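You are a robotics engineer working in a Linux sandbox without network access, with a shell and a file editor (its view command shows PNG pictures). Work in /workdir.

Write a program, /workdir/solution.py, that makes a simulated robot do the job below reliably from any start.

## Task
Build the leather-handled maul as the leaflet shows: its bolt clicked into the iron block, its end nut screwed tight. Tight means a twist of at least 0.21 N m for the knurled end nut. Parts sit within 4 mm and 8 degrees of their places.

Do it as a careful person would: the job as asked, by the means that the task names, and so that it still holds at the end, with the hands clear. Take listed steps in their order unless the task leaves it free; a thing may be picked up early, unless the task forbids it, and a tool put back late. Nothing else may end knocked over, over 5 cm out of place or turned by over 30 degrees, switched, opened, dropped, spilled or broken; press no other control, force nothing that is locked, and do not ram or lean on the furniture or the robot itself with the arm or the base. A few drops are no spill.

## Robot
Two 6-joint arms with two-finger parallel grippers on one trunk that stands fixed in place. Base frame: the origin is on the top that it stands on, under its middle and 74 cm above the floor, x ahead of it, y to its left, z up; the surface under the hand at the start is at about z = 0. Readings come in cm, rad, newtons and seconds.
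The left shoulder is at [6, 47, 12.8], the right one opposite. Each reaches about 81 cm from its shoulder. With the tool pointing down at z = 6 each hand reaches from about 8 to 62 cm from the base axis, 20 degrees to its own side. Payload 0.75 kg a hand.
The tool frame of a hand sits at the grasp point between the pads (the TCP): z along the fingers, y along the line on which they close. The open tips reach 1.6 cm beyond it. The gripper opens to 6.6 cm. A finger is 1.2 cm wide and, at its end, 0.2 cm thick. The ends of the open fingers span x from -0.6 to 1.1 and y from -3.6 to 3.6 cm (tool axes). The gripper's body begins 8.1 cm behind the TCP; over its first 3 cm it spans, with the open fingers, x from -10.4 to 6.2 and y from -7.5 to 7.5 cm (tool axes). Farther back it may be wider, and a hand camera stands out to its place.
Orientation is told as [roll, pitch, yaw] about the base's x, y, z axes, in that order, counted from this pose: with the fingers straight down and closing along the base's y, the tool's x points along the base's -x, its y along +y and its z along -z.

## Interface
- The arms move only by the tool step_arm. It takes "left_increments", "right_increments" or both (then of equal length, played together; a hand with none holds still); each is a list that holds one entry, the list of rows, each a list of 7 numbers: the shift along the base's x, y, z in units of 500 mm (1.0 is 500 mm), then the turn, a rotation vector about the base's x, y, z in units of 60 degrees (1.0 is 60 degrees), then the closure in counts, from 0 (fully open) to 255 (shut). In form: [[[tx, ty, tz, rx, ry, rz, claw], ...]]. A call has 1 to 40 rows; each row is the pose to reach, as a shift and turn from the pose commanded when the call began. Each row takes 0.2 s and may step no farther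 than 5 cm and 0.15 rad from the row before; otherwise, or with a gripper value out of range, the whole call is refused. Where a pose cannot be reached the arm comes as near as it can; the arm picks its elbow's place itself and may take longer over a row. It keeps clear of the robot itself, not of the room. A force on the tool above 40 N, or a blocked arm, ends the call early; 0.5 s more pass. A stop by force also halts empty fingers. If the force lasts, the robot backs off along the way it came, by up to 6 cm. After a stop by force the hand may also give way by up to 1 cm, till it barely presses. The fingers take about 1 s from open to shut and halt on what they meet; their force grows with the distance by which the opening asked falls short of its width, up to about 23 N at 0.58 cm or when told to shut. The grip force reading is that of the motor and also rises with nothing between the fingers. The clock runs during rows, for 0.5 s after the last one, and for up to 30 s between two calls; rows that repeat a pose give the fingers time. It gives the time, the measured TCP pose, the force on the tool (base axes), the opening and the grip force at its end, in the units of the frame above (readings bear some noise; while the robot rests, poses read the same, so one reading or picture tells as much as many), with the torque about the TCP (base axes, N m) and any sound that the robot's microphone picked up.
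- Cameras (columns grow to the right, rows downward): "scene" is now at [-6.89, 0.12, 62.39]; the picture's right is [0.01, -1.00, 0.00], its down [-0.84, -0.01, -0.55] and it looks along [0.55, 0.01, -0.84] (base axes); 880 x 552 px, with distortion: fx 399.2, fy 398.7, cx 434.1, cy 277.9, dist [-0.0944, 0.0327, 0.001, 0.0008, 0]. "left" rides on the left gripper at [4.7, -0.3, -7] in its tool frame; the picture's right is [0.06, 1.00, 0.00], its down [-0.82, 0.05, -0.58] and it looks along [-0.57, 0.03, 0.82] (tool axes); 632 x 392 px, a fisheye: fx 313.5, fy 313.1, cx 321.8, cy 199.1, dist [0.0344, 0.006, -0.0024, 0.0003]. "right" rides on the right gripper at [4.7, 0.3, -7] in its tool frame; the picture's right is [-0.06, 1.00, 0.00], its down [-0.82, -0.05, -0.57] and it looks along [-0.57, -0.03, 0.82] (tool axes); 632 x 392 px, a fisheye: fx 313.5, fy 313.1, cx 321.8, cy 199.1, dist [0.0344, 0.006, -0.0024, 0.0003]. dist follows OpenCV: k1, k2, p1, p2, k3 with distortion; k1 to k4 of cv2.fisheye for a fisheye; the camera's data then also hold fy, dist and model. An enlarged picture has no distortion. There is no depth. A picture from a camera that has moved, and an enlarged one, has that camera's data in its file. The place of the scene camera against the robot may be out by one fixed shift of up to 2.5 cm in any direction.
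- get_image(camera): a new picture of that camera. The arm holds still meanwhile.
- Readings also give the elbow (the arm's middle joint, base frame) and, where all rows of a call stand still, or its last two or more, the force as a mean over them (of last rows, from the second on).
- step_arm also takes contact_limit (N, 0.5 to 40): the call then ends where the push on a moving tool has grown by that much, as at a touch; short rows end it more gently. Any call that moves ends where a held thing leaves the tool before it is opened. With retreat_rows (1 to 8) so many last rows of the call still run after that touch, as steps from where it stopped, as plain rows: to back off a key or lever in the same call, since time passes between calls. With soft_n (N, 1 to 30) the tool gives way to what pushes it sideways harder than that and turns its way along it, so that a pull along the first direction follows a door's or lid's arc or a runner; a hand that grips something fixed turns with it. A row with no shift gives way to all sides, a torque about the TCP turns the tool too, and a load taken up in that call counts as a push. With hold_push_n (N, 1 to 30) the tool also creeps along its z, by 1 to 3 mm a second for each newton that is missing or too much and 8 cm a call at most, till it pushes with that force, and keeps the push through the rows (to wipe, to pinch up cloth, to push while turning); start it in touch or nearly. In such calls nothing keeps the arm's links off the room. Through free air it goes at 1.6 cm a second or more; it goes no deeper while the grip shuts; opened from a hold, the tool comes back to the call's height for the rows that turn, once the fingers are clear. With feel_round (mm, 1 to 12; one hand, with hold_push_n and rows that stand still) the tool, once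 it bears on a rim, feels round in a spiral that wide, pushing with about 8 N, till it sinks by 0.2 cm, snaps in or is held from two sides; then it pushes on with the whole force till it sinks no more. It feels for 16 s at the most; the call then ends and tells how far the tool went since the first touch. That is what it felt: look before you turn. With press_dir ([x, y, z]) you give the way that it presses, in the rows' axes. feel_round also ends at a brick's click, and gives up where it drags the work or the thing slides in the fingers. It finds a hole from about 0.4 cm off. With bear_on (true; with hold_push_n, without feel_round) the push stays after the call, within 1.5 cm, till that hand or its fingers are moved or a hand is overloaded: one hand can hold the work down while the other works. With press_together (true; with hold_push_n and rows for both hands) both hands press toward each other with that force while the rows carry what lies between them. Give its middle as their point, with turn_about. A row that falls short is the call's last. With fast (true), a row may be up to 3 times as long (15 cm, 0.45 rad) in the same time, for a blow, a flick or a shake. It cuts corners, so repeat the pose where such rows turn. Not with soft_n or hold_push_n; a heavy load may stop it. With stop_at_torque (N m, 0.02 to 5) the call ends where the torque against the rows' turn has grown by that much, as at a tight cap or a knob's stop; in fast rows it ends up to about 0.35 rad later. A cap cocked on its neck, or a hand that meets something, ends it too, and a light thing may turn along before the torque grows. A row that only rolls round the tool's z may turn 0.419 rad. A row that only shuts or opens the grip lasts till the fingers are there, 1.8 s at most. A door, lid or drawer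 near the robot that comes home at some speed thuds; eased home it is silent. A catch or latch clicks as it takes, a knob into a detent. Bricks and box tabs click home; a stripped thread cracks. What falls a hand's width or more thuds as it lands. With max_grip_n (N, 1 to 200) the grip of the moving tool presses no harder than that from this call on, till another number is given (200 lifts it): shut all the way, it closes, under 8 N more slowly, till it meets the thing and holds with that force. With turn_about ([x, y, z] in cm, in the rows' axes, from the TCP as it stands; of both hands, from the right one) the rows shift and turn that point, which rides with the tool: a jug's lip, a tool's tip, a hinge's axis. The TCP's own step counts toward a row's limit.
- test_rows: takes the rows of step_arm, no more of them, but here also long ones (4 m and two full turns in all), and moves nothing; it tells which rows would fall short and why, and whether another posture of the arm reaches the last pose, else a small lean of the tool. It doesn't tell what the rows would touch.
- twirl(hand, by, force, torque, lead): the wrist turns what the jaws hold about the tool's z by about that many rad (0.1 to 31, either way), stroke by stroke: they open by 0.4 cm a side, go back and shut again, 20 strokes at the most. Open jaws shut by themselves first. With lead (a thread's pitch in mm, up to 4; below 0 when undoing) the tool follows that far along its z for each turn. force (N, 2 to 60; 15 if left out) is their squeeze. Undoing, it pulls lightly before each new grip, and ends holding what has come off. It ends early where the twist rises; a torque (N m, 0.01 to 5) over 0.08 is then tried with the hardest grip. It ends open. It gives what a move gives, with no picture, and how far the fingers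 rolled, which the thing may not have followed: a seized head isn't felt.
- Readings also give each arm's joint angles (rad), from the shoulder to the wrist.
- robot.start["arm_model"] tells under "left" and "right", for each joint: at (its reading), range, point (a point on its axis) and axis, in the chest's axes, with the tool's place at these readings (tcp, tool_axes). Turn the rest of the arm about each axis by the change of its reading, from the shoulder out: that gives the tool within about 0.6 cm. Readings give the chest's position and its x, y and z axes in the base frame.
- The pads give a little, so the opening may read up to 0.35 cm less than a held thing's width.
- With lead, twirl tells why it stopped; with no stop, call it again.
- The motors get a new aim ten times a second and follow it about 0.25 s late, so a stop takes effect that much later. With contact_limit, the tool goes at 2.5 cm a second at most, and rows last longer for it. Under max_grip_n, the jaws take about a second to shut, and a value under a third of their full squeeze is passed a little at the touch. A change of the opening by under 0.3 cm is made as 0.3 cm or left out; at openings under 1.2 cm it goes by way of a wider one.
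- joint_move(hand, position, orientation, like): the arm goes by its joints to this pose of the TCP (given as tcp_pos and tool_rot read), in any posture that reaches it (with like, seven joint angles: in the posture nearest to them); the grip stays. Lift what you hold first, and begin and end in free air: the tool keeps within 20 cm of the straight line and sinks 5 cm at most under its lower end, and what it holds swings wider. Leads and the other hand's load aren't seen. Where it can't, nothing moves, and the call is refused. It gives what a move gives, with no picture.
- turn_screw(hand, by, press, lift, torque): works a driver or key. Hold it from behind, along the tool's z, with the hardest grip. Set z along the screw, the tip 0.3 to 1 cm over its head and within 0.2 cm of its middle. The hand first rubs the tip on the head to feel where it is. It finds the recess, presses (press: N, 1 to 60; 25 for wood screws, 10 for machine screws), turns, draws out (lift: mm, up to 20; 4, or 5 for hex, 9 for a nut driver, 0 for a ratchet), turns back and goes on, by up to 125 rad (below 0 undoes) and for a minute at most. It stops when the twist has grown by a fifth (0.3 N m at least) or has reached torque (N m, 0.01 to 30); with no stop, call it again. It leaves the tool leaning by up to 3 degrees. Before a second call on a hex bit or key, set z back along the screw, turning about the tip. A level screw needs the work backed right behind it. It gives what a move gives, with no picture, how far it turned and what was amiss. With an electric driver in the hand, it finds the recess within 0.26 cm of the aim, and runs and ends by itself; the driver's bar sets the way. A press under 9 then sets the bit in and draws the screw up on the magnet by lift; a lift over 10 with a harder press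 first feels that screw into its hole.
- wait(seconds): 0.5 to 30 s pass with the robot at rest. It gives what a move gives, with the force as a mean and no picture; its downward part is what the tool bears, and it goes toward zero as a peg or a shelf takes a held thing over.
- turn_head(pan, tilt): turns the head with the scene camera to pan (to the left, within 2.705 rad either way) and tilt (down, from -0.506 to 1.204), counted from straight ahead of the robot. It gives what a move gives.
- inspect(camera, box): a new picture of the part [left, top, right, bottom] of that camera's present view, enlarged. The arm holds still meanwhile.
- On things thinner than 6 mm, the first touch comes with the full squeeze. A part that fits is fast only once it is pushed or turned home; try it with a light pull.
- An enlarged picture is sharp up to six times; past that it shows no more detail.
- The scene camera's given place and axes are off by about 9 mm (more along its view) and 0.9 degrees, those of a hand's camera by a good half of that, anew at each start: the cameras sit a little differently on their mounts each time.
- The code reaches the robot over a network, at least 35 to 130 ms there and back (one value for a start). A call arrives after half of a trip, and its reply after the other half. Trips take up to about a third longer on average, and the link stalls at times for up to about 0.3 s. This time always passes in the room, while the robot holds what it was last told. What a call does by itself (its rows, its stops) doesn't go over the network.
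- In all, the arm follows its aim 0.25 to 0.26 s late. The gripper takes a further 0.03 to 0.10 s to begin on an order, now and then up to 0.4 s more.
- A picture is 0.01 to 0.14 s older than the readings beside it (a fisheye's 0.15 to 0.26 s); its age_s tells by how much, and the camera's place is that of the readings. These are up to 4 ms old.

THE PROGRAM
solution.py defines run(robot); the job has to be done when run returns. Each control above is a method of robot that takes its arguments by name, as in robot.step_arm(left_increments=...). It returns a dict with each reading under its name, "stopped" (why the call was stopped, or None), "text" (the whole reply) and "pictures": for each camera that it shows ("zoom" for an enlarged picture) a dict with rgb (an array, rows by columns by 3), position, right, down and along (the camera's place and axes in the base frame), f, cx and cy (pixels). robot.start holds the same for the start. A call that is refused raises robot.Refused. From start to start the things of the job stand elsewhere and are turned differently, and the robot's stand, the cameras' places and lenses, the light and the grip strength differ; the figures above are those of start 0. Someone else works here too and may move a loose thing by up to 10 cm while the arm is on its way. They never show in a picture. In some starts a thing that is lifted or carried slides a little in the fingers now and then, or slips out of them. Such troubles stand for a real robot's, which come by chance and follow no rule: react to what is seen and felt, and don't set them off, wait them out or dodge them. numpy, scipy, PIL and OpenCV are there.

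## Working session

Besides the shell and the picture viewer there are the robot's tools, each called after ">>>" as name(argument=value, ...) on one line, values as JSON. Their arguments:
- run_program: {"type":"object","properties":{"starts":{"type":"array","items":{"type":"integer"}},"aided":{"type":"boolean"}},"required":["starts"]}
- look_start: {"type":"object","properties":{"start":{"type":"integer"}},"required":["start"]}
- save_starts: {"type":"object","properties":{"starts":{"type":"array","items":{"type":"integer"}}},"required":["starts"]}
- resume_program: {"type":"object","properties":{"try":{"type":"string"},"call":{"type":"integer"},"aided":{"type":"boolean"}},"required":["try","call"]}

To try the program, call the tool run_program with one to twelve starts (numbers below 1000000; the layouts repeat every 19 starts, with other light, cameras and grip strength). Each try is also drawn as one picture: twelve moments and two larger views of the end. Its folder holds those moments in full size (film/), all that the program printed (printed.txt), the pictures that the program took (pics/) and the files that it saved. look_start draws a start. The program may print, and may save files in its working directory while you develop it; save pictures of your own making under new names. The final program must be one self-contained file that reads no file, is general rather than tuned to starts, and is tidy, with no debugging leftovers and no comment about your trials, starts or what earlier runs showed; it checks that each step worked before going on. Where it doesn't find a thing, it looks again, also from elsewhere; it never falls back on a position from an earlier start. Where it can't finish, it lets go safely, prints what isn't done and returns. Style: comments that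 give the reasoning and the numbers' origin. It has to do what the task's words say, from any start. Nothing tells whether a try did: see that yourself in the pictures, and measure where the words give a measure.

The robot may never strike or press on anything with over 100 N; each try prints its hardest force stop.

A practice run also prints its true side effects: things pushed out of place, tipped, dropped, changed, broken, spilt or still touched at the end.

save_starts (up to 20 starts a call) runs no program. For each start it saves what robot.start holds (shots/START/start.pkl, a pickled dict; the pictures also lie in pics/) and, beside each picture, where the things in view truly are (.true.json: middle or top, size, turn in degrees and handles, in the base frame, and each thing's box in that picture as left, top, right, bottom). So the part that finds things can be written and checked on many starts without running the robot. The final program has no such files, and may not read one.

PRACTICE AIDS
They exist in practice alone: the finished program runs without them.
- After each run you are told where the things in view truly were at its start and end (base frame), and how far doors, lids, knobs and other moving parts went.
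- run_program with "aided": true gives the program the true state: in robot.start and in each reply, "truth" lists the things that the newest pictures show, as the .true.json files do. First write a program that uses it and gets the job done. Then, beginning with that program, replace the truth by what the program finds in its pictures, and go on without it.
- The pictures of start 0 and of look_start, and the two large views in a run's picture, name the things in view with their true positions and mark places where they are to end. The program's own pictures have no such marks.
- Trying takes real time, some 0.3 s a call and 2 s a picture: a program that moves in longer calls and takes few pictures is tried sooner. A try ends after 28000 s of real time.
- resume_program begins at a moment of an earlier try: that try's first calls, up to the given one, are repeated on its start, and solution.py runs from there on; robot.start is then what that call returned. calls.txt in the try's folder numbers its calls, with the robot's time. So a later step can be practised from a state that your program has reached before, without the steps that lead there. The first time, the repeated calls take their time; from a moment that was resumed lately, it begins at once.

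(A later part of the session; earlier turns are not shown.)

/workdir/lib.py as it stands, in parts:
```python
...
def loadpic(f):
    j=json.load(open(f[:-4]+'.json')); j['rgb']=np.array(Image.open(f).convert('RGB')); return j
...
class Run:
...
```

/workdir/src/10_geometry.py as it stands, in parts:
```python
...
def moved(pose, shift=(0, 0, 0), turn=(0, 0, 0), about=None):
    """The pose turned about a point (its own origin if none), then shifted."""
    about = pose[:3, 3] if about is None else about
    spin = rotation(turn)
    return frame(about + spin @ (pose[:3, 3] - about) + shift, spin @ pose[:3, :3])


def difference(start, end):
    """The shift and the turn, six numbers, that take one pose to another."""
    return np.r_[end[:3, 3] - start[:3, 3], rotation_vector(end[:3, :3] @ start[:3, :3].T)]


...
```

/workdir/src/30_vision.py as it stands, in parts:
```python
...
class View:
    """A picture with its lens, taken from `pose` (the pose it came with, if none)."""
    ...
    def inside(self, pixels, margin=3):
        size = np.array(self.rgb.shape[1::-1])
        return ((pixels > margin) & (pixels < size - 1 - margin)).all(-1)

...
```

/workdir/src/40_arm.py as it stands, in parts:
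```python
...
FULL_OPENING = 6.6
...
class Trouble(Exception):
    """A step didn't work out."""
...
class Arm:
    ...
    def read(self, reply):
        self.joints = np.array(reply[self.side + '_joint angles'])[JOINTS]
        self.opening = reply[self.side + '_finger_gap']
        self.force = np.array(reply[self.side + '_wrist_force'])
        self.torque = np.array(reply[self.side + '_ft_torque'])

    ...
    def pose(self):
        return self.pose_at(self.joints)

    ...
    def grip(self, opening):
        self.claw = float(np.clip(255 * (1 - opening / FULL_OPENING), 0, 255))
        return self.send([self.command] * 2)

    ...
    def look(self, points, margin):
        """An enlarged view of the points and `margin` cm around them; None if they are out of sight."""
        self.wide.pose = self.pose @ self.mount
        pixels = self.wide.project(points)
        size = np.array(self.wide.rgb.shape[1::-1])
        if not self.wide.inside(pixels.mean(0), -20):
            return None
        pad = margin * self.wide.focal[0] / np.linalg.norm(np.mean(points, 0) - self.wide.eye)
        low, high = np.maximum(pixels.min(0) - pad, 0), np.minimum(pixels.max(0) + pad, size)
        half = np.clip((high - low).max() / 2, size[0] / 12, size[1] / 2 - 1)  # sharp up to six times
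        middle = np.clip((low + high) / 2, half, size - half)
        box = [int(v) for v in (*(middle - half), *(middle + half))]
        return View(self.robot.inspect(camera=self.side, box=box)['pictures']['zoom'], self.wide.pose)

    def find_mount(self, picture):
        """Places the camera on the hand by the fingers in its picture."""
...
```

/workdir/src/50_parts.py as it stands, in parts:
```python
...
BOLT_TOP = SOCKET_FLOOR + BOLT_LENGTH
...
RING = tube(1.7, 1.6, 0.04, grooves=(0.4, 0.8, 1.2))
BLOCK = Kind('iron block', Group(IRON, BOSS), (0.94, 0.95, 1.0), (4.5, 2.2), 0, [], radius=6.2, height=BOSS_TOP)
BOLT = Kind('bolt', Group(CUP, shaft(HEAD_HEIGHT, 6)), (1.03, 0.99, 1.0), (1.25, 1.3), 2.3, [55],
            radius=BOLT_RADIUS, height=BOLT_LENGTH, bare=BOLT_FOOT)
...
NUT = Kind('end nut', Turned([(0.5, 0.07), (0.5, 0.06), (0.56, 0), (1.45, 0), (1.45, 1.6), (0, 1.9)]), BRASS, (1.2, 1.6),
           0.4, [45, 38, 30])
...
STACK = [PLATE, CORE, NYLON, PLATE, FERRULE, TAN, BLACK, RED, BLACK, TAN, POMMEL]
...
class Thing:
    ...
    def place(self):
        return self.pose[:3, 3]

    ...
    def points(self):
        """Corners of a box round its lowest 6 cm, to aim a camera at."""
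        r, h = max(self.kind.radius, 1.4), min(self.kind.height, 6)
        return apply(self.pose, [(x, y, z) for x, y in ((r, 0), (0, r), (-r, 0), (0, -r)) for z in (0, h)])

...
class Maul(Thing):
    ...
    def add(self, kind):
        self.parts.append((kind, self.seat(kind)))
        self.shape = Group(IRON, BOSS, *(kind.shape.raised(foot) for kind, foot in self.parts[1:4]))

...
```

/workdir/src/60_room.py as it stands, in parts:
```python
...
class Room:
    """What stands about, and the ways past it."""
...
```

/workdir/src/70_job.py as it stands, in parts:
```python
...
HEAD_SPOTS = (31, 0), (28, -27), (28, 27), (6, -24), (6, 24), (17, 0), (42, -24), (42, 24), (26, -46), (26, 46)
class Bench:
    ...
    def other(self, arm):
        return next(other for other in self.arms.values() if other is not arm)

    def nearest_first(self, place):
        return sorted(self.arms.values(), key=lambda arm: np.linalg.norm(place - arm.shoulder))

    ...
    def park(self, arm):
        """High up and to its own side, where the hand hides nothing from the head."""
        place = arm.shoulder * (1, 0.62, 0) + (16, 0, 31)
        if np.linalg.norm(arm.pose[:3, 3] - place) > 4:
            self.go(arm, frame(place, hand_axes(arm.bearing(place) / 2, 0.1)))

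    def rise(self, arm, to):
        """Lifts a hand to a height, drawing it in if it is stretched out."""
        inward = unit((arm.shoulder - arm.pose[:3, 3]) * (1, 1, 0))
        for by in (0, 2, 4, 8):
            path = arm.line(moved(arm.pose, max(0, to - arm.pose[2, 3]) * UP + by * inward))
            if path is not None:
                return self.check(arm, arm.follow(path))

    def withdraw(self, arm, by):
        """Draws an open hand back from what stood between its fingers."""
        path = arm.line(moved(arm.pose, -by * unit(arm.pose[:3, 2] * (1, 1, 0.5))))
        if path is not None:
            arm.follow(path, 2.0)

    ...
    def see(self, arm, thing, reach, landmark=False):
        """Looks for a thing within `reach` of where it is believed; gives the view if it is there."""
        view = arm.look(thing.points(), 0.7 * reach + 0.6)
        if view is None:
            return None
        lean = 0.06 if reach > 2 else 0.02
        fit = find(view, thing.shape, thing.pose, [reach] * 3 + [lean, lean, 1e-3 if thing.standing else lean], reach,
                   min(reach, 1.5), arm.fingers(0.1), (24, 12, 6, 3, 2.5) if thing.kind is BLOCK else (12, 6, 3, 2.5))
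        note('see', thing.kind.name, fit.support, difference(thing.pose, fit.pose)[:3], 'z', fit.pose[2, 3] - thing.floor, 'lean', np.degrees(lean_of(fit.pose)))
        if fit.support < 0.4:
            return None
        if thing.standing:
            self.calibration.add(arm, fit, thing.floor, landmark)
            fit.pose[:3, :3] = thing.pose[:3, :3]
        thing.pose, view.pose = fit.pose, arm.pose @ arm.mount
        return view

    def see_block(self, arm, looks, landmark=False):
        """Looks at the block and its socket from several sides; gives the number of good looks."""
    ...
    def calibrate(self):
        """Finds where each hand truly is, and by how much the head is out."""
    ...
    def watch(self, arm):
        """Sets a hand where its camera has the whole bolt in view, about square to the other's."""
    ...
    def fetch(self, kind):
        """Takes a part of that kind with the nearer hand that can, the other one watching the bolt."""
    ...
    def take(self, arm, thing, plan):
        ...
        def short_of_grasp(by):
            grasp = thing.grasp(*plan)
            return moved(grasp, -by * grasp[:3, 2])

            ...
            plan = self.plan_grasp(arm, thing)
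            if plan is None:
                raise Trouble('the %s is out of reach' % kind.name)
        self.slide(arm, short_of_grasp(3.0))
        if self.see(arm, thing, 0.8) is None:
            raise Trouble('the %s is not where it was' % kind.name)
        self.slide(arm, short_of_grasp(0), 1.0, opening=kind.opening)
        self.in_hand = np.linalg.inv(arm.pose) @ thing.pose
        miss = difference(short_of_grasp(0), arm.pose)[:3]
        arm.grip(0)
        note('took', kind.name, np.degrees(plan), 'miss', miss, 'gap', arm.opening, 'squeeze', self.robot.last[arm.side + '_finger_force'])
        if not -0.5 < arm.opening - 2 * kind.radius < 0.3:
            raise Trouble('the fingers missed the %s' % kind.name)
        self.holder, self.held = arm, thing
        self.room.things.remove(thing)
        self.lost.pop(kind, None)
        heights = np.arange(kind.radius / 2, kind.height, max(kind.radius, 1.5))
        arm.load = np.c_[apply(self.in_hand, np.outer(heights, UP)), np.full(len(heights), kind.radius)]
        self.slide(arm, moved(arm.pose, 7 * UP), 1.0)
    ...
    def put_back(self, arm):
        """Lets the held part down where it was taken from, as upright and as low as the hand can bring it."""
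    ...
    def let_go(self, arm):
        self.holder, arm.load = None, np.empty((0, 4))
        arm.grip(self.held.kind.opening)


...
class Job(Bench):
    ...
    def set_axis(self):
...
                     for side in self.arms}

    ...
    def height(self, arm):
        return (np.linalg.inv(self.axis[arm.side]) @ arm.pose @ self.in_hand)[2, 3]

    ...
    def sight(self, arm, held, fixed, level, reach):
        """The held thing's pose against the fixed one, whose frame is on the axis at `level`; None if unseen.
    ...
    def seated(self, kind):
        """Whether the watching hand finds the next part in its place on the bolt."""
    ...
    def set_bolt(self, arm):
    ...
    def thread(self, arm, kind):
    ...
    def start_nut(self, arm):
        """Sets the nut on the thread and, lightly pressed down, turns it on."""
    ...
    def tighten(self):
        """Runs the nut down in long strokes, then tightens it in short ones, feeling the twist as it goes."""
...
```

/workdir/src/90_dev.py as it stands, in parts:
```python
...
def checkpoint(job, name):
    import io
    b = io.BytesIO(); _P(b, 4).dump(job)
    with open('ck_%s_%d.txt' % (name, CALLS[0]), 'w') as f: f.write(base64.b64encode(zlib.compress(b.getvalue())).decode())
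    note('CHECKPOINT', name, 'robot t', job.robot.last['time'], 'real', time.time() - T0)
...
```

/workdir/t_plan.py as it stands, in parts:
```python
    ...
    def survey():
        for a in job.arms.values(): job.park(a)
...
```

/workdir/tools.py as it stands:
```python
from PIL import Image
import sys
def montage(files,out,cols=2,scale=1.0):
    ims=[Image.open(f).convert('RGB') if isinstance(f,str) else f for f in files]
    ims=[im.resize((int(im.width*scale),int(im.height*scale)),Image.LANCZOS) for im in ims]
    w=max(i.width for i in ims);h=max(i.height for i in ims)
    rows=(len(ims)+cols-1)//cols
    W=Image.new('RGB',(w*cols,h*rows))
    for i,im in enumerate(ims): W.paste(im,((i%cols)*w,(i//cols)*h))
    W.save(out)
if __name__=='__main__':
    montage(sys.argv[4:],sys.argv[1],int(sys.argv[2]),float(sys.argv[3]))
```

```bash
cd /workdir && sed -n 381,770p src/70_job.py
```

```text
        arm.grip(self.held.kind.opening)


# ------------------------------------------------------------------- building


class Job(Bench):
    def __init__(self, robot):
        super().__init__(robot)
        self.axis = {}  # for each arm, the foot of the bolt's axis where that arm finds it
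        self.threading = None  # the arm that has brought the next part to the bolt
        self.gap = 0.0  # under the nut
        self.twist = 0.0  # the most that the nut has taken

    def set_axis(self):
        self.axis = {side: frame(self.maul.place * (1, 1, 0), rotation(yaw_of(self.maul.pose) * UP))
                     for side in self.arms}

    # -- poses on the bolt's axis

    def on_axis(self, arm, height, heading=None, keyed=False):
        """The tool's pose that has the held thing on the axis, its underside at `height`."""
        axis = self.axis[arm.side]
        yaw = yaw_of(np.linalg.inv(axis) @ arm.pose @ self.in_hand)
        if keyed:
            yaw -= wrap(yaw, np.pi / 3)
        part = axis @ frame(height * UP, rotation(yaw * UP))
        pose = part @ np.linalg.inv(self.in_hand)
        return pose if heading is None else moved(pose, turn=wrap(heading - heading_of(pose)) * UP, about=part[:3, 3])

    def height(self, arm):
        return (np.linalg.inv(self.axis[arm.side]) @ arm.pose @ self.in_hand)[2, 3]

    def lowest(self, arm, foot):
        """How far down the bolt the hand can take a part: leaning by under 53 degrees, it has its
        housing in the bolt's way, which begins 9 cm (with room to spare) behind the fingertips."""
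        upright = -self.in_hand[2, 2]  # the cosine of the hand's lean
        return foot if upright < 0.6 else max(foot, BOLT_TOP - 9 / upright)

    def hover(self, arm, top, bottom, headings):
        """Takes the held thing over the axis, at the first heading that lets it go straight down."""
        for heading in headings:
            pose = self.on_axis(arm, top, heading)
            joints = arm.solve(pose)
            path = None if joints is None else arm.line(self.on_axis(arm, bottom, heading), joints)
            if path is not None and path[:, 4].min() > 0.3:
                gaps = self.room.gaps(arm, path, without=[self.maul], floor=0).min(0)
                if gaps.min() > 0.3 and gaps[-1] > 2.5:
                    return self.go(arm, pose)
        raise Trouble('the %s arm does not reach the bolt' % arm.side)

    # -- measuring

    def find_in_hand(self, arm, shapes, yaws=(0,)):
        """Finds the held thing anew: it may have slid, or swung about the line between the fingertips."""
        pose = arm.pose @ self.in_hand
        view = arm.look([pose[:3, 3], pose[:3, 3] + min(self.held.kind.height, 5) * UP], 1.2 + max(self.held.kind.radius, 1))
        fits = []
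        for swing in (0, -0.1, 0.1, -0.22, 0.22, -0.38, 0.38):
            swung = moved(pose, turn=swing * arm.pose[:3, 1], about=apply(arm.pose, TIP_CORNER))
            fits += [find(view, Group(*shapes), swung @ frame(axes=rotation(yaw * UP)), [0.6] * 3 + [0.06, 0.06, 0.2],
                          0.9, 0.9, arm.fingers(0.08), (12, 6, 3, 2.5)) for yaw in yaws]
            fit = max(fits, key=lambda fit: fit.support)
            if fit.support > 0.6:
                break
        note('in hand', fit.support, len(fits), difference(pose, fit.pose)[:3], np.degrees(difference(pose, fit.pose)[3:]))
        if fit.support > 0.35:
            self.in_hand = np.linalg.inv(arm.pose) @ fit.pose

    def sight(self, arm, held, fixed, level, reach):
        """The held thing's pose against the fixed one, whose frame is on the axis at `level`; None if unseen.

        A camera is sharp across its sight and dull along it, so both hands'
        are used. The watching hand's own place is uncertain, but it is out by
        the same for both things.
        """
        axis = self.axis[arm.side]
        guesses = [arm.pose @ self.in_hand, frame(apply(axis, level * UP), rotation(yaw_of(axis) * UP))]
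        # Unknown: a shift and turn each for the held thing, the fixed one and the watching camera.
        spread = np.r_[[1.0] * 3, [0.1] * 3, [1.0] * 3, 0.006, 0.006, 0.1, [0.3] * 3, [0.008] * 3]
        information, pull, found = np.diag(spread ** -2.0), np.zeros(18), []
        for camera in (arm, self.other(arm)):
            apart = apply(self.axis[camera.side], level * UP) - guesses[1][:3, 3]
            poses = [moved(guess, apart) for guess in guesses]
            view = camera.look([poses[0][:3, 3] + 1.5 * UP, poses[1][:3, 3] - 1.5 * UP], 1.8 + reach)
            if view is None:
                return None
            solids = [(corners + apart, margin) for corners, margin in arm.fingers(0.08 if camera is arm else 0.2)]
            for k, shapes in enumerate((held, fixed)):
                slack = [reach] * 3 + ([0.05, 0.05, 0.1] if k == 0 else [0.01, 0.01, 0.03])
                fit = find(view, Group(*shapes), poses[k], slack, reach, reach, solids, (10, 5, 3, 2.5))
                solids = solids + [(apply(fit.pose, shape.corners()), 0.05) for shape in shapes if k == 0]
                found.append(fit.support)
                if fit.support < 0.35:
                    continue
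                # Blur widens or narrows an outline, which reads as 1 % of the distance.
                along = np.r_[0.01 * (poses[k][:3, 3] - view.eye), 0, 0, 0]
                weight = np.linalg.inv(fit.covariance + np.outer(along, along) + np.diag([1e-4] * 3 + [2e-5] * 3))
                rows = np.zeros((6, 18))
                rows[:, 6 * k:6 * k + 6], rows[:, 12:] = np.eye(6), np.eye(6) * (camera is not arm)
                information += rows.T @ weight @ rows
                pull += rows.T @ weight @ difference(poses[k], fit.pose)
        change = np.linalg.solve(information, pull).reshape(3, 6)
        part, post = (moved(guess, step[:3], step[3:]) for guess, step in zip(guesses, change))
        self.in_hand = np.linalg.inv(arm.pose) @ part
        self.axis[arm.side] = post @ frame(-level * UP)
        self.axis[self.other(arm).side] = moved(self.axis[arm.side], apart + change[2, :3])
        relative = np.linalg.inv(post) @ part
        note('sight', np.array(found), 'rel', relative[:3, 3], 'lean', np.degrees(relative[:2, 2]).round(1), 'yaw', np.degrees(wrap(yaw_of(relative), np.pi / 3)).round(1), 'hand', self.in_hand[:3, 3], 'post', post[:3, 3])
        return relative if sorted(found)[1] >= 0.35 else None  # shiny parts can be lost to one camera

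    def seated(self, kind):
        """Whether the watching hand finds the next part in its place on the bolt."""
        foot, camera = self.maul.seat(kind) + self.gap, self.watcher
        pose = frame(apply(self.axis[camera.side], foot * UP))
        view = camera.look([pose[:3, 3] - UP, pose[:3, 3] + (kind.height + 1) * UP], kind.radius + 0.7)
        fit = find(view, kind.shape, pose, [0.3, 0.3, 0.7, 0.01, 0.01, 1e-3], 0.7, 0.5,
                   self.other(camera).fingers(0.3), (8, 4, 2.5))
        note('seat', kind.name, fit.support, difference(pose, fit.pose)[:3], truth(self.robot, kind.name.split()[0 if kind.shape is RING else -1] + (' l' if kind.shape is RING else ''), self.maul.place))
        return fit.support > 0.35 and abs(fit.pose[2, 3] - foot) < 0.6

    # -- putting on

    def enter(self, arm, held, fixed, level, depth, play, nudges, keyed=False):
        """Lines the held thing up within `play` over the fixed one, and lowers it `depth` into or onto it.

        The arm stops about 1 mm off its aim. So a thing that lands on the rim
        is slid toward the middle, with each of the forces `nudges` in turn.
        """
        for _ in range(5):
            reach, unseen = 0.8, 0
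            for look in range(7):
                relative = self.sight(arm, held, fixed, level, reach)
                if relative is None:
                    reach, unseen = reach + 0.6, unseen + 1
                    if unseen == 3:
                        raise Trouble('the %s and its place are not both to be seen' % self.held.kind.name)
                    self.find_in_hand(arm, held)
                elif relative[2, 3] < 1.0 and np.hypot(*relative[:2, 3]) < play * (1 + look / 4):
                    break
                else:
                    reach = 0.3
                # It also stops up to 3 mm higher or lower than it should.
                self.slide(arm, self.on_axis(arm, level + (1.5 if relative is None else 0.5), keyed=keyed), 0.5)
            inward = np.zeros(3)
            for nudge in (0, *nudges):
                self.slide(arm, self.on_axis(arm, level - max(depth, 0.6), keyed=keyed), 0.25, touching=True, push=nudge * inward)
                relative = self.sight(arm, held, fixed, level, 0.4)
                if self.height(arm) < level - depth / 2 and (relative is None or np.hypot(*relative[:2, 3]) < 0.2):
                    return
                note('BLOCKED')
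                if relative is None or np.hypot(*relative[:2, 3]) > 0.4:
                    break
                inward = -unit(self.axis[arm.side][:3, :3] @ relative[:3, 3] * (1, 1, 0))
            self.slide(arm, moved(arm.pose, (level + 0.8 - self.height(arm)) * UP), 0.5)
        raise Trouble('the %s does not go on' % self.held.kind.name)

    def set_bolt(self, arm):
        held = [HEAD, shaft(HEAD_HEIGHT, 7)]
        fixed = [IRON.raised(-BOSS_TOP), BOSS.raised(-BOSS_TOP), hexagon(SOCKET_FLATS, 0)]
        self.find_in_hand(arm, held, np.arange(4) * np.pi / 12)
        # Of the six ways in which the head fits, the one that suits the arm.
        headings = heading_of(self.on_axis(arm, BOSS_TOP, keyed=True)) + np.arange(6) * np.pi / 3
        self.hover(arm, BOSS_TOP + 1.8, SOCKET_FLOOR - 1,
                   sorted(headings, key=lambda heading: abs(wrap(heading - self.work_heading(arm)))))
        self.enter(arm, held, fixed, BOSS_TOP, 0.8, 0.07, (2, 3, 4, 4), keyed=True)
        arm.heard = []
        self.slide(arm, self.on_axis(arm, SOCKET_FLOOR + 0.1, keyed=True), 0.3, touching=True)
        # The catch takes some 17 N. If the fingers slide down the shank, they come to bear on the head.
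        for push in (8, 14, 20, 24, 28, 28):
            if not arm.heard:
                self.slide(arm, arm.pose, touching=True, push=-push * UP)
                note('push', push, arm.heard, self.height(arm), arm.force, truth(self.robot, 'bolt'))
        clicked = bool(arm.heard)
        self.slide(arm, arm.pose, touching=True)
        if not clicked:
            raise Trouble('the bolt does not click')
        self.let_go(arm)
        self.maul.add(BOLT)
        self.withdraw(arm, 4.5)

    def onto_bolt(self, arm, bottom, depth, headings):
        shapes = [self.held.kind.shape]
        self.hover(arm, BOLT_TOP + 2.2, bottom, headings)
        self.find_in_hand(arm, shapes)
        self.enter(arm, shapes, self.maul.post(BOLT_TOP), BOLT_TOP, depth, 0.07, (0, 0.7, 1))  # 3 N up there tip the block

    def thread(self, arm, kind):
        foot = self.maul.seat(kind)
        self.onto_bolt(arm, self.lowest(arm, foot), 1.0,
                       [self.work_heading(arm, aside) for aside in (0.5, 0.65, 0.35, 0.8, 0.2, -0.4, 0)])
        if kind is NYLON:
            self.slide(arm, self.on_axis(arm, foot + CORE.height + 0.7), 1.5)
            self.enter(arm, [kind.shape], [CORE.shape.raised(-CORE.height)], foot + CORE.height, 1.0, 0.1, (0, 1, 2))
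        self.slide(arm, self.on_axis(arm, self.lowest(arm, foot)), 1.0, touching=True)
        note('lowered', self.height(arm) - foot, arm.opening)
        self.let_go(arm)
        self.withdraw(arm, kind.radius + 4)

    # -- the nut

    def swing(self, arm, height, aside, **options):
        """Turns the hand about the bolt, to `aside` from the arm's own line."""
        pose = self.on_axis(arm, height, arm.bearing(self.maul.place) + aside)
        self.slide(arm, pose, 3.0, about=apply(arm.pose, self.in_hand[:3, 3]), **options)

    def can_swing(self, arm, half):
        headings = arm.bearing(self.maul.place) + (half + 0.1) * np.array([-1, 1])
        return all(arm.solve(self.on_axis(arm, BOLT_TOP, heading)) is not None for heading in headings)

    def start_nut(self, arm):
        """Sets the nut on the thread and, lightly pressed down, turns it on."""
        height, bearing = BOLT_TOP - LEAD_IN, arm.bearing(self.maul.place)
        first = max(self.work_heading(arm), bearing)  # it is turned clockwise from there
        self.gap = height - self.maul.top
        self.onto_bolt(arm, height, LEAD_IN, first + np.array([0, 0.15, -0.15, 0.3, 0.5]))
        start = wrap(heading_of(arm.pose) - bearing)
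        end = next((aside for aside in np.arange(-0.95, start, 0.15)
                    if arm.line(self.on_axis(arm, height, bearing + aside - 0.1), about=self.maul.place) is not None), start)
        self.swing(arm, height, end, touching=True, push=-3 * UP)
        note('nut', start, end, truth(self.robot, 'nut'), truth(self.robot, 'iron'))
        self.swing(arm, height, end, touching=True)
        self.let_go(arm)
        self.withdraw(arm, 5)

    def steep_grip(self, half):
        """Chooses the arm and the least lean for strokes of `half` either way, and gives the arm.

        The fingertips' edges have to lie square across the nut. With the
        fingers' faces on it, their taper would pull the maul over as they slip.
        """
        for tilt in np.radians(np.arange(0, 41, 4)):
            axes = hand_axes(0, tilt)
            self.in_hand = np.linalg.inv(frame(0.8 * UP - axes @ FINGER_END, axes))
            for arm in self.nearest_first(self.maul.place):
                if self.can_swing(arm, half):
                    note('steep', arm.side, np.degrees(tilt))
                    return arm
        raise Trouble('no arm reaches the nut')

    def over_nut(self, arm):
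        """A pose with the fingertips clear over the nut; the hand leans more if it has to, to get that high."""
        pose = self.on_axis(arm, self.maul.top + self.gap + 3, arm.bearing(self.maul.place))
        poses = [moved(pose, turn=-more * pose[:3, 1], about=apply(pose, FINGER_END)) for more in (0, 0.1, 0.2, 0.35)]
        return next((pose for pose in poses if arm.solve(pose) is not None), poses[-1])

    def find_nut(self, arm, reach):
        """Finds the top of the maul from above, and the gap under the nut."""
        level = self.maul.top
        pose = frame(apply(self.axis[arm.side], level * UP))
        view = arm.look([pose[:3, 3] - UP, pose[:3, 3] + 2.5 * UP], 2 + reach)
        fits = [(find(view, Group(*self.maul.post(level)[:-1], NUT.shape.raised(gap)), pose,
                      [reach] * 3 + [0.01, 0.01, 1e-3], reach, reach, arm.fingers(0.08), (10, 5, 3, 2.5)), gap)
                for gap in np.unique(np.maximum(self.gap + np.array([-0.07, 0, 0.07]), 0))]
        fit, gap = max(fits, key=lambda entry: entry[0].support)
        note('nut seen', [round(float(f.support), 2) for f, _ in fits], 'gap', gap, difference(pose, fit.pose)[:3], truth(self.robot, 'nut'))
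        if fit.support < 0.3:
            raise Trouble('the nut is not to be seen on the bolt')
        self.axis[arm.side], self.gap = frame(fit.pose[:3, 3] - level * UP), gap

    def felt_twist(self, arm):
        """The twist on the nut, from the last joint's torque less that joint's own friction."""
        return -(arm.torque @ arm.pose[:3, 2]) / -arm.pose[2, 2] - WRIST_FRICTION

    def screw(self, half, steps, finished):
        """Turns the nut on in strokes of `half` either way till finished(twists); gives each stroke's twist."""
        arm = self.steep_grip(half)
        self.park(self.other(arm))
        self.go(arm, self.over_nut(arm), 5.0)
        self.find_nut(arm, 1.0 + 0.3 * self.attempt)
        self.slide(arm, self.on_axis(arm, self.maul.top + self.gap + 0.3), 1.0)
        twists = []
        while not finished(twists):
            self.swing(arm, self.maul.top + self.gap, half)
            self.find_nut(arm, 0.4)
            height = self.maul.top + self.gap
            off = (np.linalg.inv(self.axis[arm.side]) @ arm.pose @ self.in_hand)[:3, 3] - height * UP
            if np.hypot(*off[:2]) > 0.2 or abs(off[2]) > 0.35:
                self.swing(arm, height, half)
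            arm.grip(0)
            if abs(arm.opening - 2 * NUT.radius) > 0.4:
                raise Trouble('the fingers missed the nut')
            self.gap, felt = max(0, self.gap - PITCH * half / np.pi), []
            for aside in np.linspace(half, -half, steps + 1)[1:]:
                self.swing(arm, self.maul.top + self.gap, aside, touching=True)
                felt.append(self.felt_twist(arm))
            twists.append(max(felt))
            note('stroke', 'off', off, 'felt', np.array(felt), [(t[1]) for n in ('nut', 'pommel', 'iron') for t in truth(self.robot, n)], self.robot.last[arm.side + '_finger_force'])
            arm.grip(4.6)
        self.slide(arm, self.over_nut(arm), about=apply(arm.pose, FINGER_END))
        return twists

    def tighten(self):
        """Runs the nut down in long strokes, then tightens it in short ones, feeling the twist as it goes."""
        if self.gap > 0.01:
            self.screw(0.95, 1, lambda twists: len(twists) > 24 or self.gap < 0.01 or max(twists, default=0) > 0.13)
        checkpoint(self, 'rundown')

        def tight(twists):
            return np.sum(np.array(twists) > 1.25 * TIGHT) >= 3 or np.sum(np.array(twists) > 0.13) >= 6

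        self.twist = max(self.screw(0.6, 8, lambda twists: len(twists) > 12 or tight(twists)))
        if self.twist < TIGHT or self.gap > 0.15:
            raise Trouble('the nut has taken %.2f N m, and stands %.1f mm over the pommel' % (self.twist, 10 * self.gap))

    # -- the whole

    def recover(self):
        """Gets the hands clear, keeping hold of a part, and looks round again."""
        for arm in self.arms.values():
            if arm is self.holder:
                self.rise(arm, arm.pose[2, 3] + (5 if BOLT in self.to_do else max(0, BOLT_TOP + 2 - self.height(arm))))
            elif arm is not self.watcher and arm.pose[2, 3] < 27:
                arm.grip(FULL_OPENING)
                self.withdraw(arm, 6)
        if self.holder and self.attempt % 4 == 0 and self.held.kind is not BOLT:  # a new hold may do better
            self.put_back(self.holder)
        self.survey()
        if self.axis:
            free = self.other(self.holder) if self.holder else self.nearest_first(self.maul.place)[0]
            if self.see_block(free, 2):
                self.set_axis()

    def persist(self, step):
        """Runs a step; after trouble, looks round and runs it again, up to seven times."""
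        for self.attempt in range(8):
            try:
                if self.attempt:
                    self.recover()
                return step()
            except Trouble as trouble:
                print('Trouble: %s.' % trouble)
                note('TROUBLE', trouble)
                last = trouble
        raise last

    def prepare(self):
        for arm in self.arms.values():
            if not arm.mounted:
                arm.find_mount(self.robot.get_image(camera=arm.side)['pictures'][arm.side])
        if self.maul is None:
            self.survey()
        self.calibrate()
        self.set_axis()

    def fit_next(self):
        kind = self.to_do[0]
        # A part that left the fingers on the bolt may have slid down to its place.
        if self.holder is None and self.threading:
            self.watch(self.other(self.threading))
        if self.holder is not None or not self.threading or not self.seated(kind):
            if self.holder is None:
                self.fetch(kind)
            arm = self.holder
            self.watch(self.other(arm))
            if kind is BOLT:
                return self.set_bolt(arm)
            self.threading = arm
            if kind is NUT:
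                self.start_nut(arm)
            else:
                self.thread(arm, kind)
            if not self.seated(kind):
                raise Trouble('the %s is not in its place' % kind.name)
        if kind is NUT:
            self.tighten()
        self.maul.add(kind)

    def build(self):
        if not self.axis:
            for arm in self.arms.values():
                arm.find_mount(self.robot.start['pictures'][arm.side])
                self.rise(arm, 28)  # over all that may stand on the table
            self.persist(self.prepare)
            checkpoint(self, 'cal')
        while self.to_do:
            self.persist(self.fit_next)
            self.to_do, self.threading = self.to_do[1:], None
            checkpoint(self, 'left%02d' % len(self.to_do))
        for arm in self.arms.values():
            self.park(arm)
```

```bash
cd /workdir && cat lib.py && cat nn.sh && ls runs/025_start45 runs/025_start45/pics | head -50 && cat runs/025_start45/calls.txt | head -30; cat t_plan2.py
```

```text
import pickle,time,glob,json,sys
from PIL import Image
import tools
exec(compile(''.join(open(f).read() for f in sorted(glob.glob('/workdir/src/[1-8]*.py'))),'solution_src','exec'))
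np.set_printoptions(precision=2,suppress=True,linewidth=200)
def draw(view,shape,pose,img=None,col=(0,255,0),solids=(),spacing=5):
    img=view.rgb.copy() if img is None else img
    for p in Outline(view,shape,pose,spacing,solids).pixels:
        x,y=int(round(p[0])),int(round(p[1])); img[y,x]=col; img[y,x+1]=col; img[y+1,x]=col
    return img
def show(ims,cols=2,scale=1,out='tmp/a.png'):
    tools.montage([Image.fromarray(i) if isinstance(i,np.ndarray) else i for i in ims],out,cols,scale)
def loadpic(f):
    j=json.load(open(f[:-4]+'.json')); j['rgb']=np.array(Image.open(f).convert('RGB')); return j
class Fake: pass
def unshape(o):
    if isinstance(o,(list,tuple)): return type(o)(unshape(x) for x in o)
    if isinstance(o,dict) and '__cls__' in o:
        x=object.__new__(globals()[o['__cls__']]); x.__dict__.update({k:unshape(v) for k,v in o.items() if k!='__cls__'}); return x
    if isinstance(o,dict): return {k:unshape(v) for k,v in o.items()}
    return o
class Run:
    def __init__(s,name):
        s.dir=sorted(glob.glob(f'/workdir/runs/{name}*'))[0]; s.log=pickle.load(open(s.dir+'/log.pkl','rb'))
        calls=[e['call'] for e in s.log if e['name'] in('get_image','inspect')]
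        files=sorted(glob.glob(s.dir+'/pics/*.png'),key=lambda f:int(f.split('/')[-1].split('_')[0]))
        s.files=dict(zip(calls,files[len(files)-len(calls):]))
    def finds(s,call): return [e for e in s.log if e['name']=='find' and e['call']==call]
    def view(s,call):
        f=s.finds(call); return View(loadpic(s.files[call]),f[0]['cam'] if f else None)
    def overlay(s,call,gamma=.75,prior=False):
        v=s.view(call); img=(255*(v.rgb/255.)**gamma).astype(np.uint8)
        for e,c in zip(s.finds(call),[(0,255,0),(0,255,255),(255,0,255),(255,255,0)]*5):
            shape,pose,a,k=unshape(e['args']); solids=k.get('solids',a[3] if len(a)>3 else ())
            if prior: draw(v,shape,pose,img,(255,0,0),solids,9)
            draw(v,shape,e['pose'],img,c,solids,7)
        return img
import io,base64,zlib
def load_job(f):
    class U(pickle.Unpickler):
        def persistent_load(s, i):
            if i == 'robot': return None
            if i[:4] == 'cls:': return globals()[i[4:]]
            return next(v for v in globals().values() if isinstance(v, Kind) and v.name == i[5:])
    return U(io.BytesIO(zlib.decompress(base64.b64decode(open(f).read())))).load()
def note(*a): pass
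def checkpoint(*a): pass
#!/bin/bash
grep -v -E '  find|moved' runs/$1*/notes.txt | sed 's/np.True_/1/g; s/np.False_/0/g; s/^runs.//; s/.notes.txt//' | cut -c1-${2:-200}
runs/025_start45:
calls.txt
film
film.png
log.pkl
notes.txt
pics
printed.txt
solution.py

runs/025_start45/pics:
000_left.json
000_left.png
000_right.json
000_right.png
000_scene.json
000_scene.png
010_zoom.json
010_zoom.png
012_zoom.json
012_zoom.png
014_zoom.json
014_zoom.png
017_zoom.json
017_zoom.png
019_zoom.json
019_zoom.png
021_zoom.json
021_zoom.png
024_zoom.json
024_zoom.png
026_zoom.json
026_zoom.png
028_zoom.json
028_zoom.png
031_zoom.json
031_zoom.png
1 2.2 s step_arm
2 4.5 s step_arm
3 5.2 s joint_move
4 8.3 s step_arm
5 9.1 s joint_move
6 11.7 s step_arm
7 12.9 s turn_head
8 13.0 s inspect
9 14.5 s turn_head
10 14.6 s inspect
11 16.6 s turn_head
12 16.7 s inspect
13 19.0 s turn_head
14 19.1 s inspect
15 21.6 s turn_head
16 21.6 s inspect
17 23.4 s turn_head
18 23.5 s inspect
19 24.9 s turn_head
20 25.0 s inspect
21 26.7 s turn_head
22 26.8 s inspect
23 28.8 s turn_head
24 28.9 s inspect
25 31.2 s turn_head
26 31.3 s inspect
from t_plan import *
# a fallen part of each kind near its place: is there a grasp, and can it be put on?
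s=int(sys.argv[1]); rng=np.random.default_rng(s)
job=world(s)
for a in job.arms.values(): job.rise(a,28)
job.prepare()
job.examine=lambda t:t
while job.to_do:
    k=job.to_do[0]; th=[t for t in job.room.things if t.kind is k][0]
    lean=np.radians({BOLT:92,CORE:90,NYLON:90,PLATE:18,FERRULE:170,POMMEL:18,NUT:90}.get(k,90)); yaw=rng.uniform(0,6.28)
    pose=frame(th.place+rng.normal(0,1,3),rotation([lean*np.cos(yaw),lean*np.sin(yaw),0]))@frame(-k.bare.height/2*UP)
    pose[2,3]+=.4-apply(pose,k.bare.corners())[:,2].min()
    job.room.things[job.room.things.index(th)]=Thing(k,pose,False)
    OUT.clear(); t0=time.time()
    import lib
    def n2(*a):
        if a[0] in('plan','put back'): OUT.append(' '.join(str(np.round(x,1)) if not isinstance(x,str) else x[:5] for x in a[1:]))
    lib.note=n2
    try: job.fit_next()
    except Trouble as e:
        OUT.append('TROUBLE '+str(e))
        if job.holder: job.let_go(job.holder)
        job.room.things=[t for t in job.room.things if t.standing]
        job.maul.add(k)
        for a in job.arms.values(): job.rise(a,30)
    print(s,k.name[:7],' | '.join(OUT),'%.0fs'%(time.time()-t0),flush=True)
    job.to_do,job.threading=job.to_do[1:],None
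```

```bash
cd /workdir && sed -i "s/0, \[\], radius=6.2, height=BOSS_TOP)/0, [],\n             radius=6.2, height=BOSS_TOP, bare=IRON)/" src/50_parts.py && grep -n -A1 "^BLOCK" src/50_parts.py && cat t_plan.py && cat > t_sv3.py <<'EOF'
from lib import *
import lib
# offline survey from the head pictures of a run
def note(*a): print(*[np.round(x,2) if isinstance(x,(float,np.ndarray)) else x for x in a])
lib.note=note
for name in sys.argv[1:]:
    R=Run(name); calls=sorted(R.files)[:10]
    views={spot:View(loadpic(R.files[c])) for spot,c in zip(HEAD_SPOTS,calls)}
    job=object.__new__(Job); job.__dict__.update(arms={},to_do=[BOLT,*STACK,NUT],maul=None,holder=None,first_views={},lost={},blanks=[],room=Room({}))
    used=[]
    job.head_view=lambda spot:views[spot]
    t=time.time(); job.survey(); print(name,len(job.room.things),'%.1fs'%(time.time()-t))
    T=[e for e in R.log if 'r' in e and e['r'].get('truth')]
    tr=[]
    for e in T:
        x=e['r']['truth']; x=x['things'] if isinstance(x,dict) else x
        tr+=x
    for th in job.room.things:
        b=min(tr,key=lambda t:np.hypot(*(np.array(t['centre'][:2])-th.place[:2])))
        print('   ',th.kind.name,'|',b['name'],(th.place[:2]-b['centre'][:2]).round(1))
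EOF
python3 t_sv3.py 025_start45 025_start46
```

```text
58:BLOCK = Kind('iron block', Group(IRON, BOSS), (0.94, 0.95, 1.0), (4.5, 2.2), 0, [],
59-             radius=6.2, height=BOSS_TOP, bare=IRON)
from lib import *
import lib
names = {'iron': BLOCK, 'nylon': NYLON, 'plate': PLATE, 'ferrule': FERRULE, 'core': CORE, 'tan ': TAN, 'black': BLACK, 'red ': RED, 'pommel': POMMEL, 'bolt': BOLT, 'nut': NUT}
OUT=[]
def _note(*a):
    if a[0] in('TROUBLE','steep'): OUT.append(' '.join(map(str,a)))
    if a[0]=='took': OUT.append('%s:%d'%(a[1][:3],round(a[2][1])) if round(a[2][1])<45 else a[1][:3])
    if a[0]=='plan' and a[3]>2.5: OUT.append('(%s c%.1f h%d)'%(a[1][0],a[3],a[4]))
    if a[0]=='lowered' and a[1]>.3: OUT.append('drop%.1f'%a[1])
lib.note=_note; lib.truth=lambda *a: []
def world(s):
    r=Fake(); r.start=pickle.load(open(f'shots/{s}/start.pkl','rb')); job=Job(r); r.last=r.start
    T=json.load(open(f'shots/{s}/pics/000_scene.true.json'))['things']
    things=[Thing(k,frame([*t['centre'][:2],t['foot_top_z'][0]],rotation(np.radians(t['yaw'])*UP))) for t in T for n,k in names.items() if n in t['name']]
    def survey():
        for a in job.arms.values(): job.park(a)
        if job.maul is None: job.maul=Maul(next(t for t in things if t.kind is BLOCK).pose); job.room.things=[job.maul]+[t for t in things if t.kind is not BLOCK]
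    job.survey=survey; job.rows=0
    for a in job.arms.values():
        def follow(path,*x,a=a,opening=None,push=(0,0,0),**k):
            a.joints=path[-1]
            if opening: a.opening=opening
            if push[2]<-15: a.heard.append('snap')
            job.rows+=1
            return {'stopped':None}
        def grip(o,a=a): a.opening=o or 2*(job.to_do+[NUT])[0].radius
        a.follow=follow; a.grip=grip; a.anchored=a.mounted=True; a.find_mount=lambda p:None
    def see(arm,th,reach,landmark=False):
        v=View(r.start['pictures']['left']); return v
    job.see=see; job.find_in_hand=lambda *a:None; job.seated=lambda *a:True
    job.sight=lambda arm,held,fixed,level,reach: np.linalg.inv(job.axis[arm.side]@frame(level*UP))@arm.pose@job.in_hand
    job.find_nut=lambda arm,reach: setattr(job,'gap',max(0,job.gap-.2)); job.felt_twist=lambda arm:.3 if job.gap<.01 and job.gap0 else 0; job.gap0=True
    return job
if __name__=='__main__':
  for s in map(int,sys.argv[1:]):
    job=world(s); t=time.time(); OUT.clear()
    try: job.build()
    except Trouble as e: OUT.append('FAILED')
    print(s,' '.join(OUT),'%.0fs'%(time.time()-t),flush=True)
survey [('iron ', 0.81, [28.6, -6.5, 0.0]), ('nylon', 0.79, [30.1, 11.0, 0.4]), ('ferru', 0.78, [20.8, 9.9, 0.4]), ('bolt', 0.78, [30.1, 25.5, 0.4]), ('end p', 0.77, [20.7, 25.5, 0.4]), ('end n', 0.76, [26.0, -41.8, 0.4]), ('tan r', 0.76, [30.2, -21.6, 0.4]), ('tan r', 0.76, [21.8, -28.3, 0.4]), ('end p', 0.75, [20.8, 17.5, 0.4]), ('red r', 0.73, [30.2, -28.4, 0.4]), ('black', 0.72, [30.1, -35.4, 0.4]), ('black', 0.7, [21.9, -21.3, 0.4]), ('pomme', 0.7, [21.6, -35.8, 0.4]), ('core ', 0.66, [30.2, 18.0, 0.4])]
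025_start45 14 3.0s
    iron block | iron block [ 0.1 -0. ]
    nylon head | nylon maul head [-0.  0.]
    ferrule | silver ferrule [ 0.  -0.1]
    bolt | long hex bolt [-0.2 -0. ]
    end plate | brass end plate [-0.1 -0. ]
    end nut | knurled end nut [0.4 0.2]
    tan ring | tan leather grip ring [0.2 0. ]
    tan ring | tan leather grip ring [0.4 0.1]
    end plate | brass end plate [-0. -0.]
    red ring | red leather grip ring [0.4 0.2]
    black ring | black leather grip ring [0.4 0.2]
    black ring | black leather grip ring [0.4 0.1]
    pommel | brass pommel [0.4 0.1]
    core weight | steel core weight [-0.1  0. ]
survey [('end n', 0.86, [21.0, -38.7, 0.4]), ('iron ', 0.82, [28.9, -0.5, 0.0]), ('ferru', 0.8, [16.8, 14.0, 0.4]), ('end p', 0.79, [16.7, 29.5, 0.4]), ('nylon', 0.79, [25.6, 14.6, 0.4]), ('bolt', 0.78, [26.2, 29.5, 0.4]), ('end p', 0.77, [16.3, 21.1, 0.4]), ('red r', 0.76, [24.8, -24.8, 0.4]), ('tan r', 0.75, [24.9, -18.0, 0.4]), ('tan r', 0.74, [16.3, -24.9, 0.4]), ('black', 0.73, [24.8, -31.9, 0.4]), ('pomme', 0.71, [-0.3, -31.4, 0.0]), ('black', 0.7, [16.2, -17.9, 0.4]), ('core ', 0.7, [26.3, 22.1, 0.4])]
025_start46 14 6.8s
    iron block | iron block [ 0.7 -1.3]
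    end nut | knurled end nut [ 0.2 -1.7]
    ferrule | silver ferrule [ 1. -1.]
    end plate | brass end plate [ 0.9 -1. ]
    nylon head | nylon maul head [ 0.5 -1.4]
    bolt | long hex bolt [ 0.9 -1. ]
    end plate | brass end plate [ 0.5 -1.4]
    red ring | red leather grip ring [-0.  -1.3]
    tan ring | tan leather grip ring [ 0.1 -1.5]
    tan ring | tan leather grip ring [-0.  -1.4]
    black ring | black leather grip ring [ 0.  -1.4]
    pommel | brass pommel [-0.  -1.6]
    black ring | black leather grip ring [-0.1 -1.4]
    core weight | steel core weight [ 1.  -0.9]
```

```bash
cd /workdir && python3 - <<'EOF'
import re
p='src/40_arm.py'; s=open(p).read()
s=s.replace('''        """An enlarged view of the points and `margin` cm around them; None if they are out of sight."""''','''        """An enlarged view of the points and `margin` cm around them."""''')
s=s.replace('''        if not self.wide.inside(pixels.mean(0), -20):
            return None
''','''        if not self.wide.inside(pixels.mean(0), -20):
            raise Trouble('the %s camera does not face what it is to look at' % self.side)
''')
open(p,'w').write(s)
p='src/70_job.py'; s=open(p).read()
s=s.replace('''        view = arm.look(thing.points(), 0.7 * reach + 0.6)
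        if view is None:
            return None
''','''        view = arm.look(thing.points(), 0.7 * reach + 0.6)
''')
s=s.replace('''1.8 + reach)
            if view is None:
                return None
''','''1.8 + reach)
''')
s=s.replace('''        miss = difference(short_of_grasp(0), arm.pose)[:3]
        arm.grip(0)
        note('took', kind.name, np.degrees(plan), 'miss', miss, 'gap',''','''        note('miss', difference(short_of_grasp(0), arm.pose)[:3])
        arm.grip(0)
        note('took', kind.name, np.degrees(plan), 'gap',''')
i=s.index("    def recover(self):")
s=s[:i]+'''    def get_clear(self):
        """Takes the hands away from the work; a held part is lifted off the bolt."""
        for arm in self.arms.values():
            if arm is self.holder:
                self.rise(arm, arm.pose[2, 3] + (5 if BOLT in self.to_do else max(0, BOLT_TOP + 2 - self.height(arm))))
            elif arm is not self.watcher and arm.pose[2, 3] < 27:
                arm.grip(FULL_OPENING)
                self.withdraw(arm, 6)

    def recover(self):
        """Looks round again after trouble: anything may have been moved."""
        self.get_clear()
        if self.holder and self.attempt % 4 == 0 and self.held.kind is not BOLT:  # a new hold may do better
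            self.put_back(self.holder)
        self.survey()
        if self.axis:
            free = self.other(self.holder) if self.holder else self.nearest_first(self.maul.place)[0]
            if self.see_block(free, 2):
                self.set_axis()

    def persist(self, step, remedy):
        """Runs a step, and after any trouble the remedy and the step again; tells whether it came off."""
        for self.attempt in range(8):
            try:
                if self.attempt:
                    remedy()
                step()
                return True
            except Exception as trouble:  # a refused call or a fit that breaks down is met in the same way
                print('Trouble: %s.' % trouble)
                note('TROUBLE', trouble, '' if isinstance(trouble, Trouble) else __import__('traceback').format_exc())
        return False

    def prepare(self):
        for arm in self.arms.values():
            if not arm.mounted:
                arm.find_mount(self.robot.get_image(camera=arm.side)['pictures'][arm.side])
        if self.maul is None:
            self.survey()
        self.calibrate()
        self.set_axis()
        checkpoint(self, 'cal')

    def wake(self):
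        for arm in self.arms.values():
            arm.find_mount(self.robot.start['pictures'][arm.side])
            self.rise(arm, 28)  # over all that may stand on the table

    def fit_next(self):
        kind = self.to_do[0]
        # A part that left the fingers on the bolt may have slid down to its place.
        if self.holder is None and self.threading:
            self.watch(self.other(self.threading))
        if self.holder is not None or not self.threading or not self.seated(kind):
            if self.holder is None:
                self.fetch(kind)
            arm = self.holder
            self.watch(self.other(arm))
            if kind is BOLT:
                self.set_bolt(arm)
            else:
                self.threading = arm
                self.start_nut(arm) if kind is NUT else self.thread(arm, kind)
                if not self.seated(kind):
                    self.lost[kind] = self.maul.place  # so that its twin is not taken in its stead
                    raise Trouble('the %s is not in its place' % kind.name)
        self.lost.pop(kind, None)
        if kind is NUT:
            self.tighten()
        self.maul.add(kind)
        self.to_do, self.threading = self.to_do[1:], None
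        checkpoint(self, 'left%02d' % len(self.to_do))

    def put_away(self):
        if self.holder:
            self.put_back(self.holder)
        for arm in self.arms.values():
            self.park(arm)

    def build(self):
        going = self.axis or self.persist(self.wake, self.get_clear) and self.persist(self.prepare, self.recover)
        while going and self.to_do:
            going = self.persist(self.fit_next, self.recover)
        if self.to_do:
            self.persist(self.get_clear, self.get_clear)
        self.persist(self.put_away, self.get_clear)
'''
s=s.replace('''        self.let_go(arm)
        self.maul.add(BOLT)
        self.withdraw(arm, 4.5)''','''        self.let_go(arm)
        self.withdraw(arm, 4.5)''')
open(p,'w').write(s)
EOF
grep -h -o "seat [a-z ]* [0-9.]*" runs/02[0-3]*/notes.txt | awk '{k=$2" "$3; v=$NF; if(!(k in m)||v<m[k])m[k]=v; n[k]++; s[k]+=v} END{for(k in m) print k,n[k],m[k],s[k]/n[k]}' | sort | head -40
```

```text
black ring 28 0.55 0.636429
core weight 16 0.1 0.66875
end plate 32 0.68 0.73125
ferrule 0.49 3 0.49 0.49
ferrule 0.5 3 0.5 0.5
ferrule 0.51 6 0.51 0.51
ferrule 0.54 2 0.54 0.54
nylon head 15 0.63 0.758
pommel 0.64 1 0.64 0.64
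pommel 0.65 1 0.65 0.65
pommel 0.66 4 0.66 0.66
pommel 0.67 1 0.67 0.67
pommel 0.68 1 0.68 0.68
pommel 0.69 1 0.69 0.69
pommel 0.71 1 0.71 0.71
red ring 14 0.63 0.670714
tan ring 27 0.54 0.628519
```

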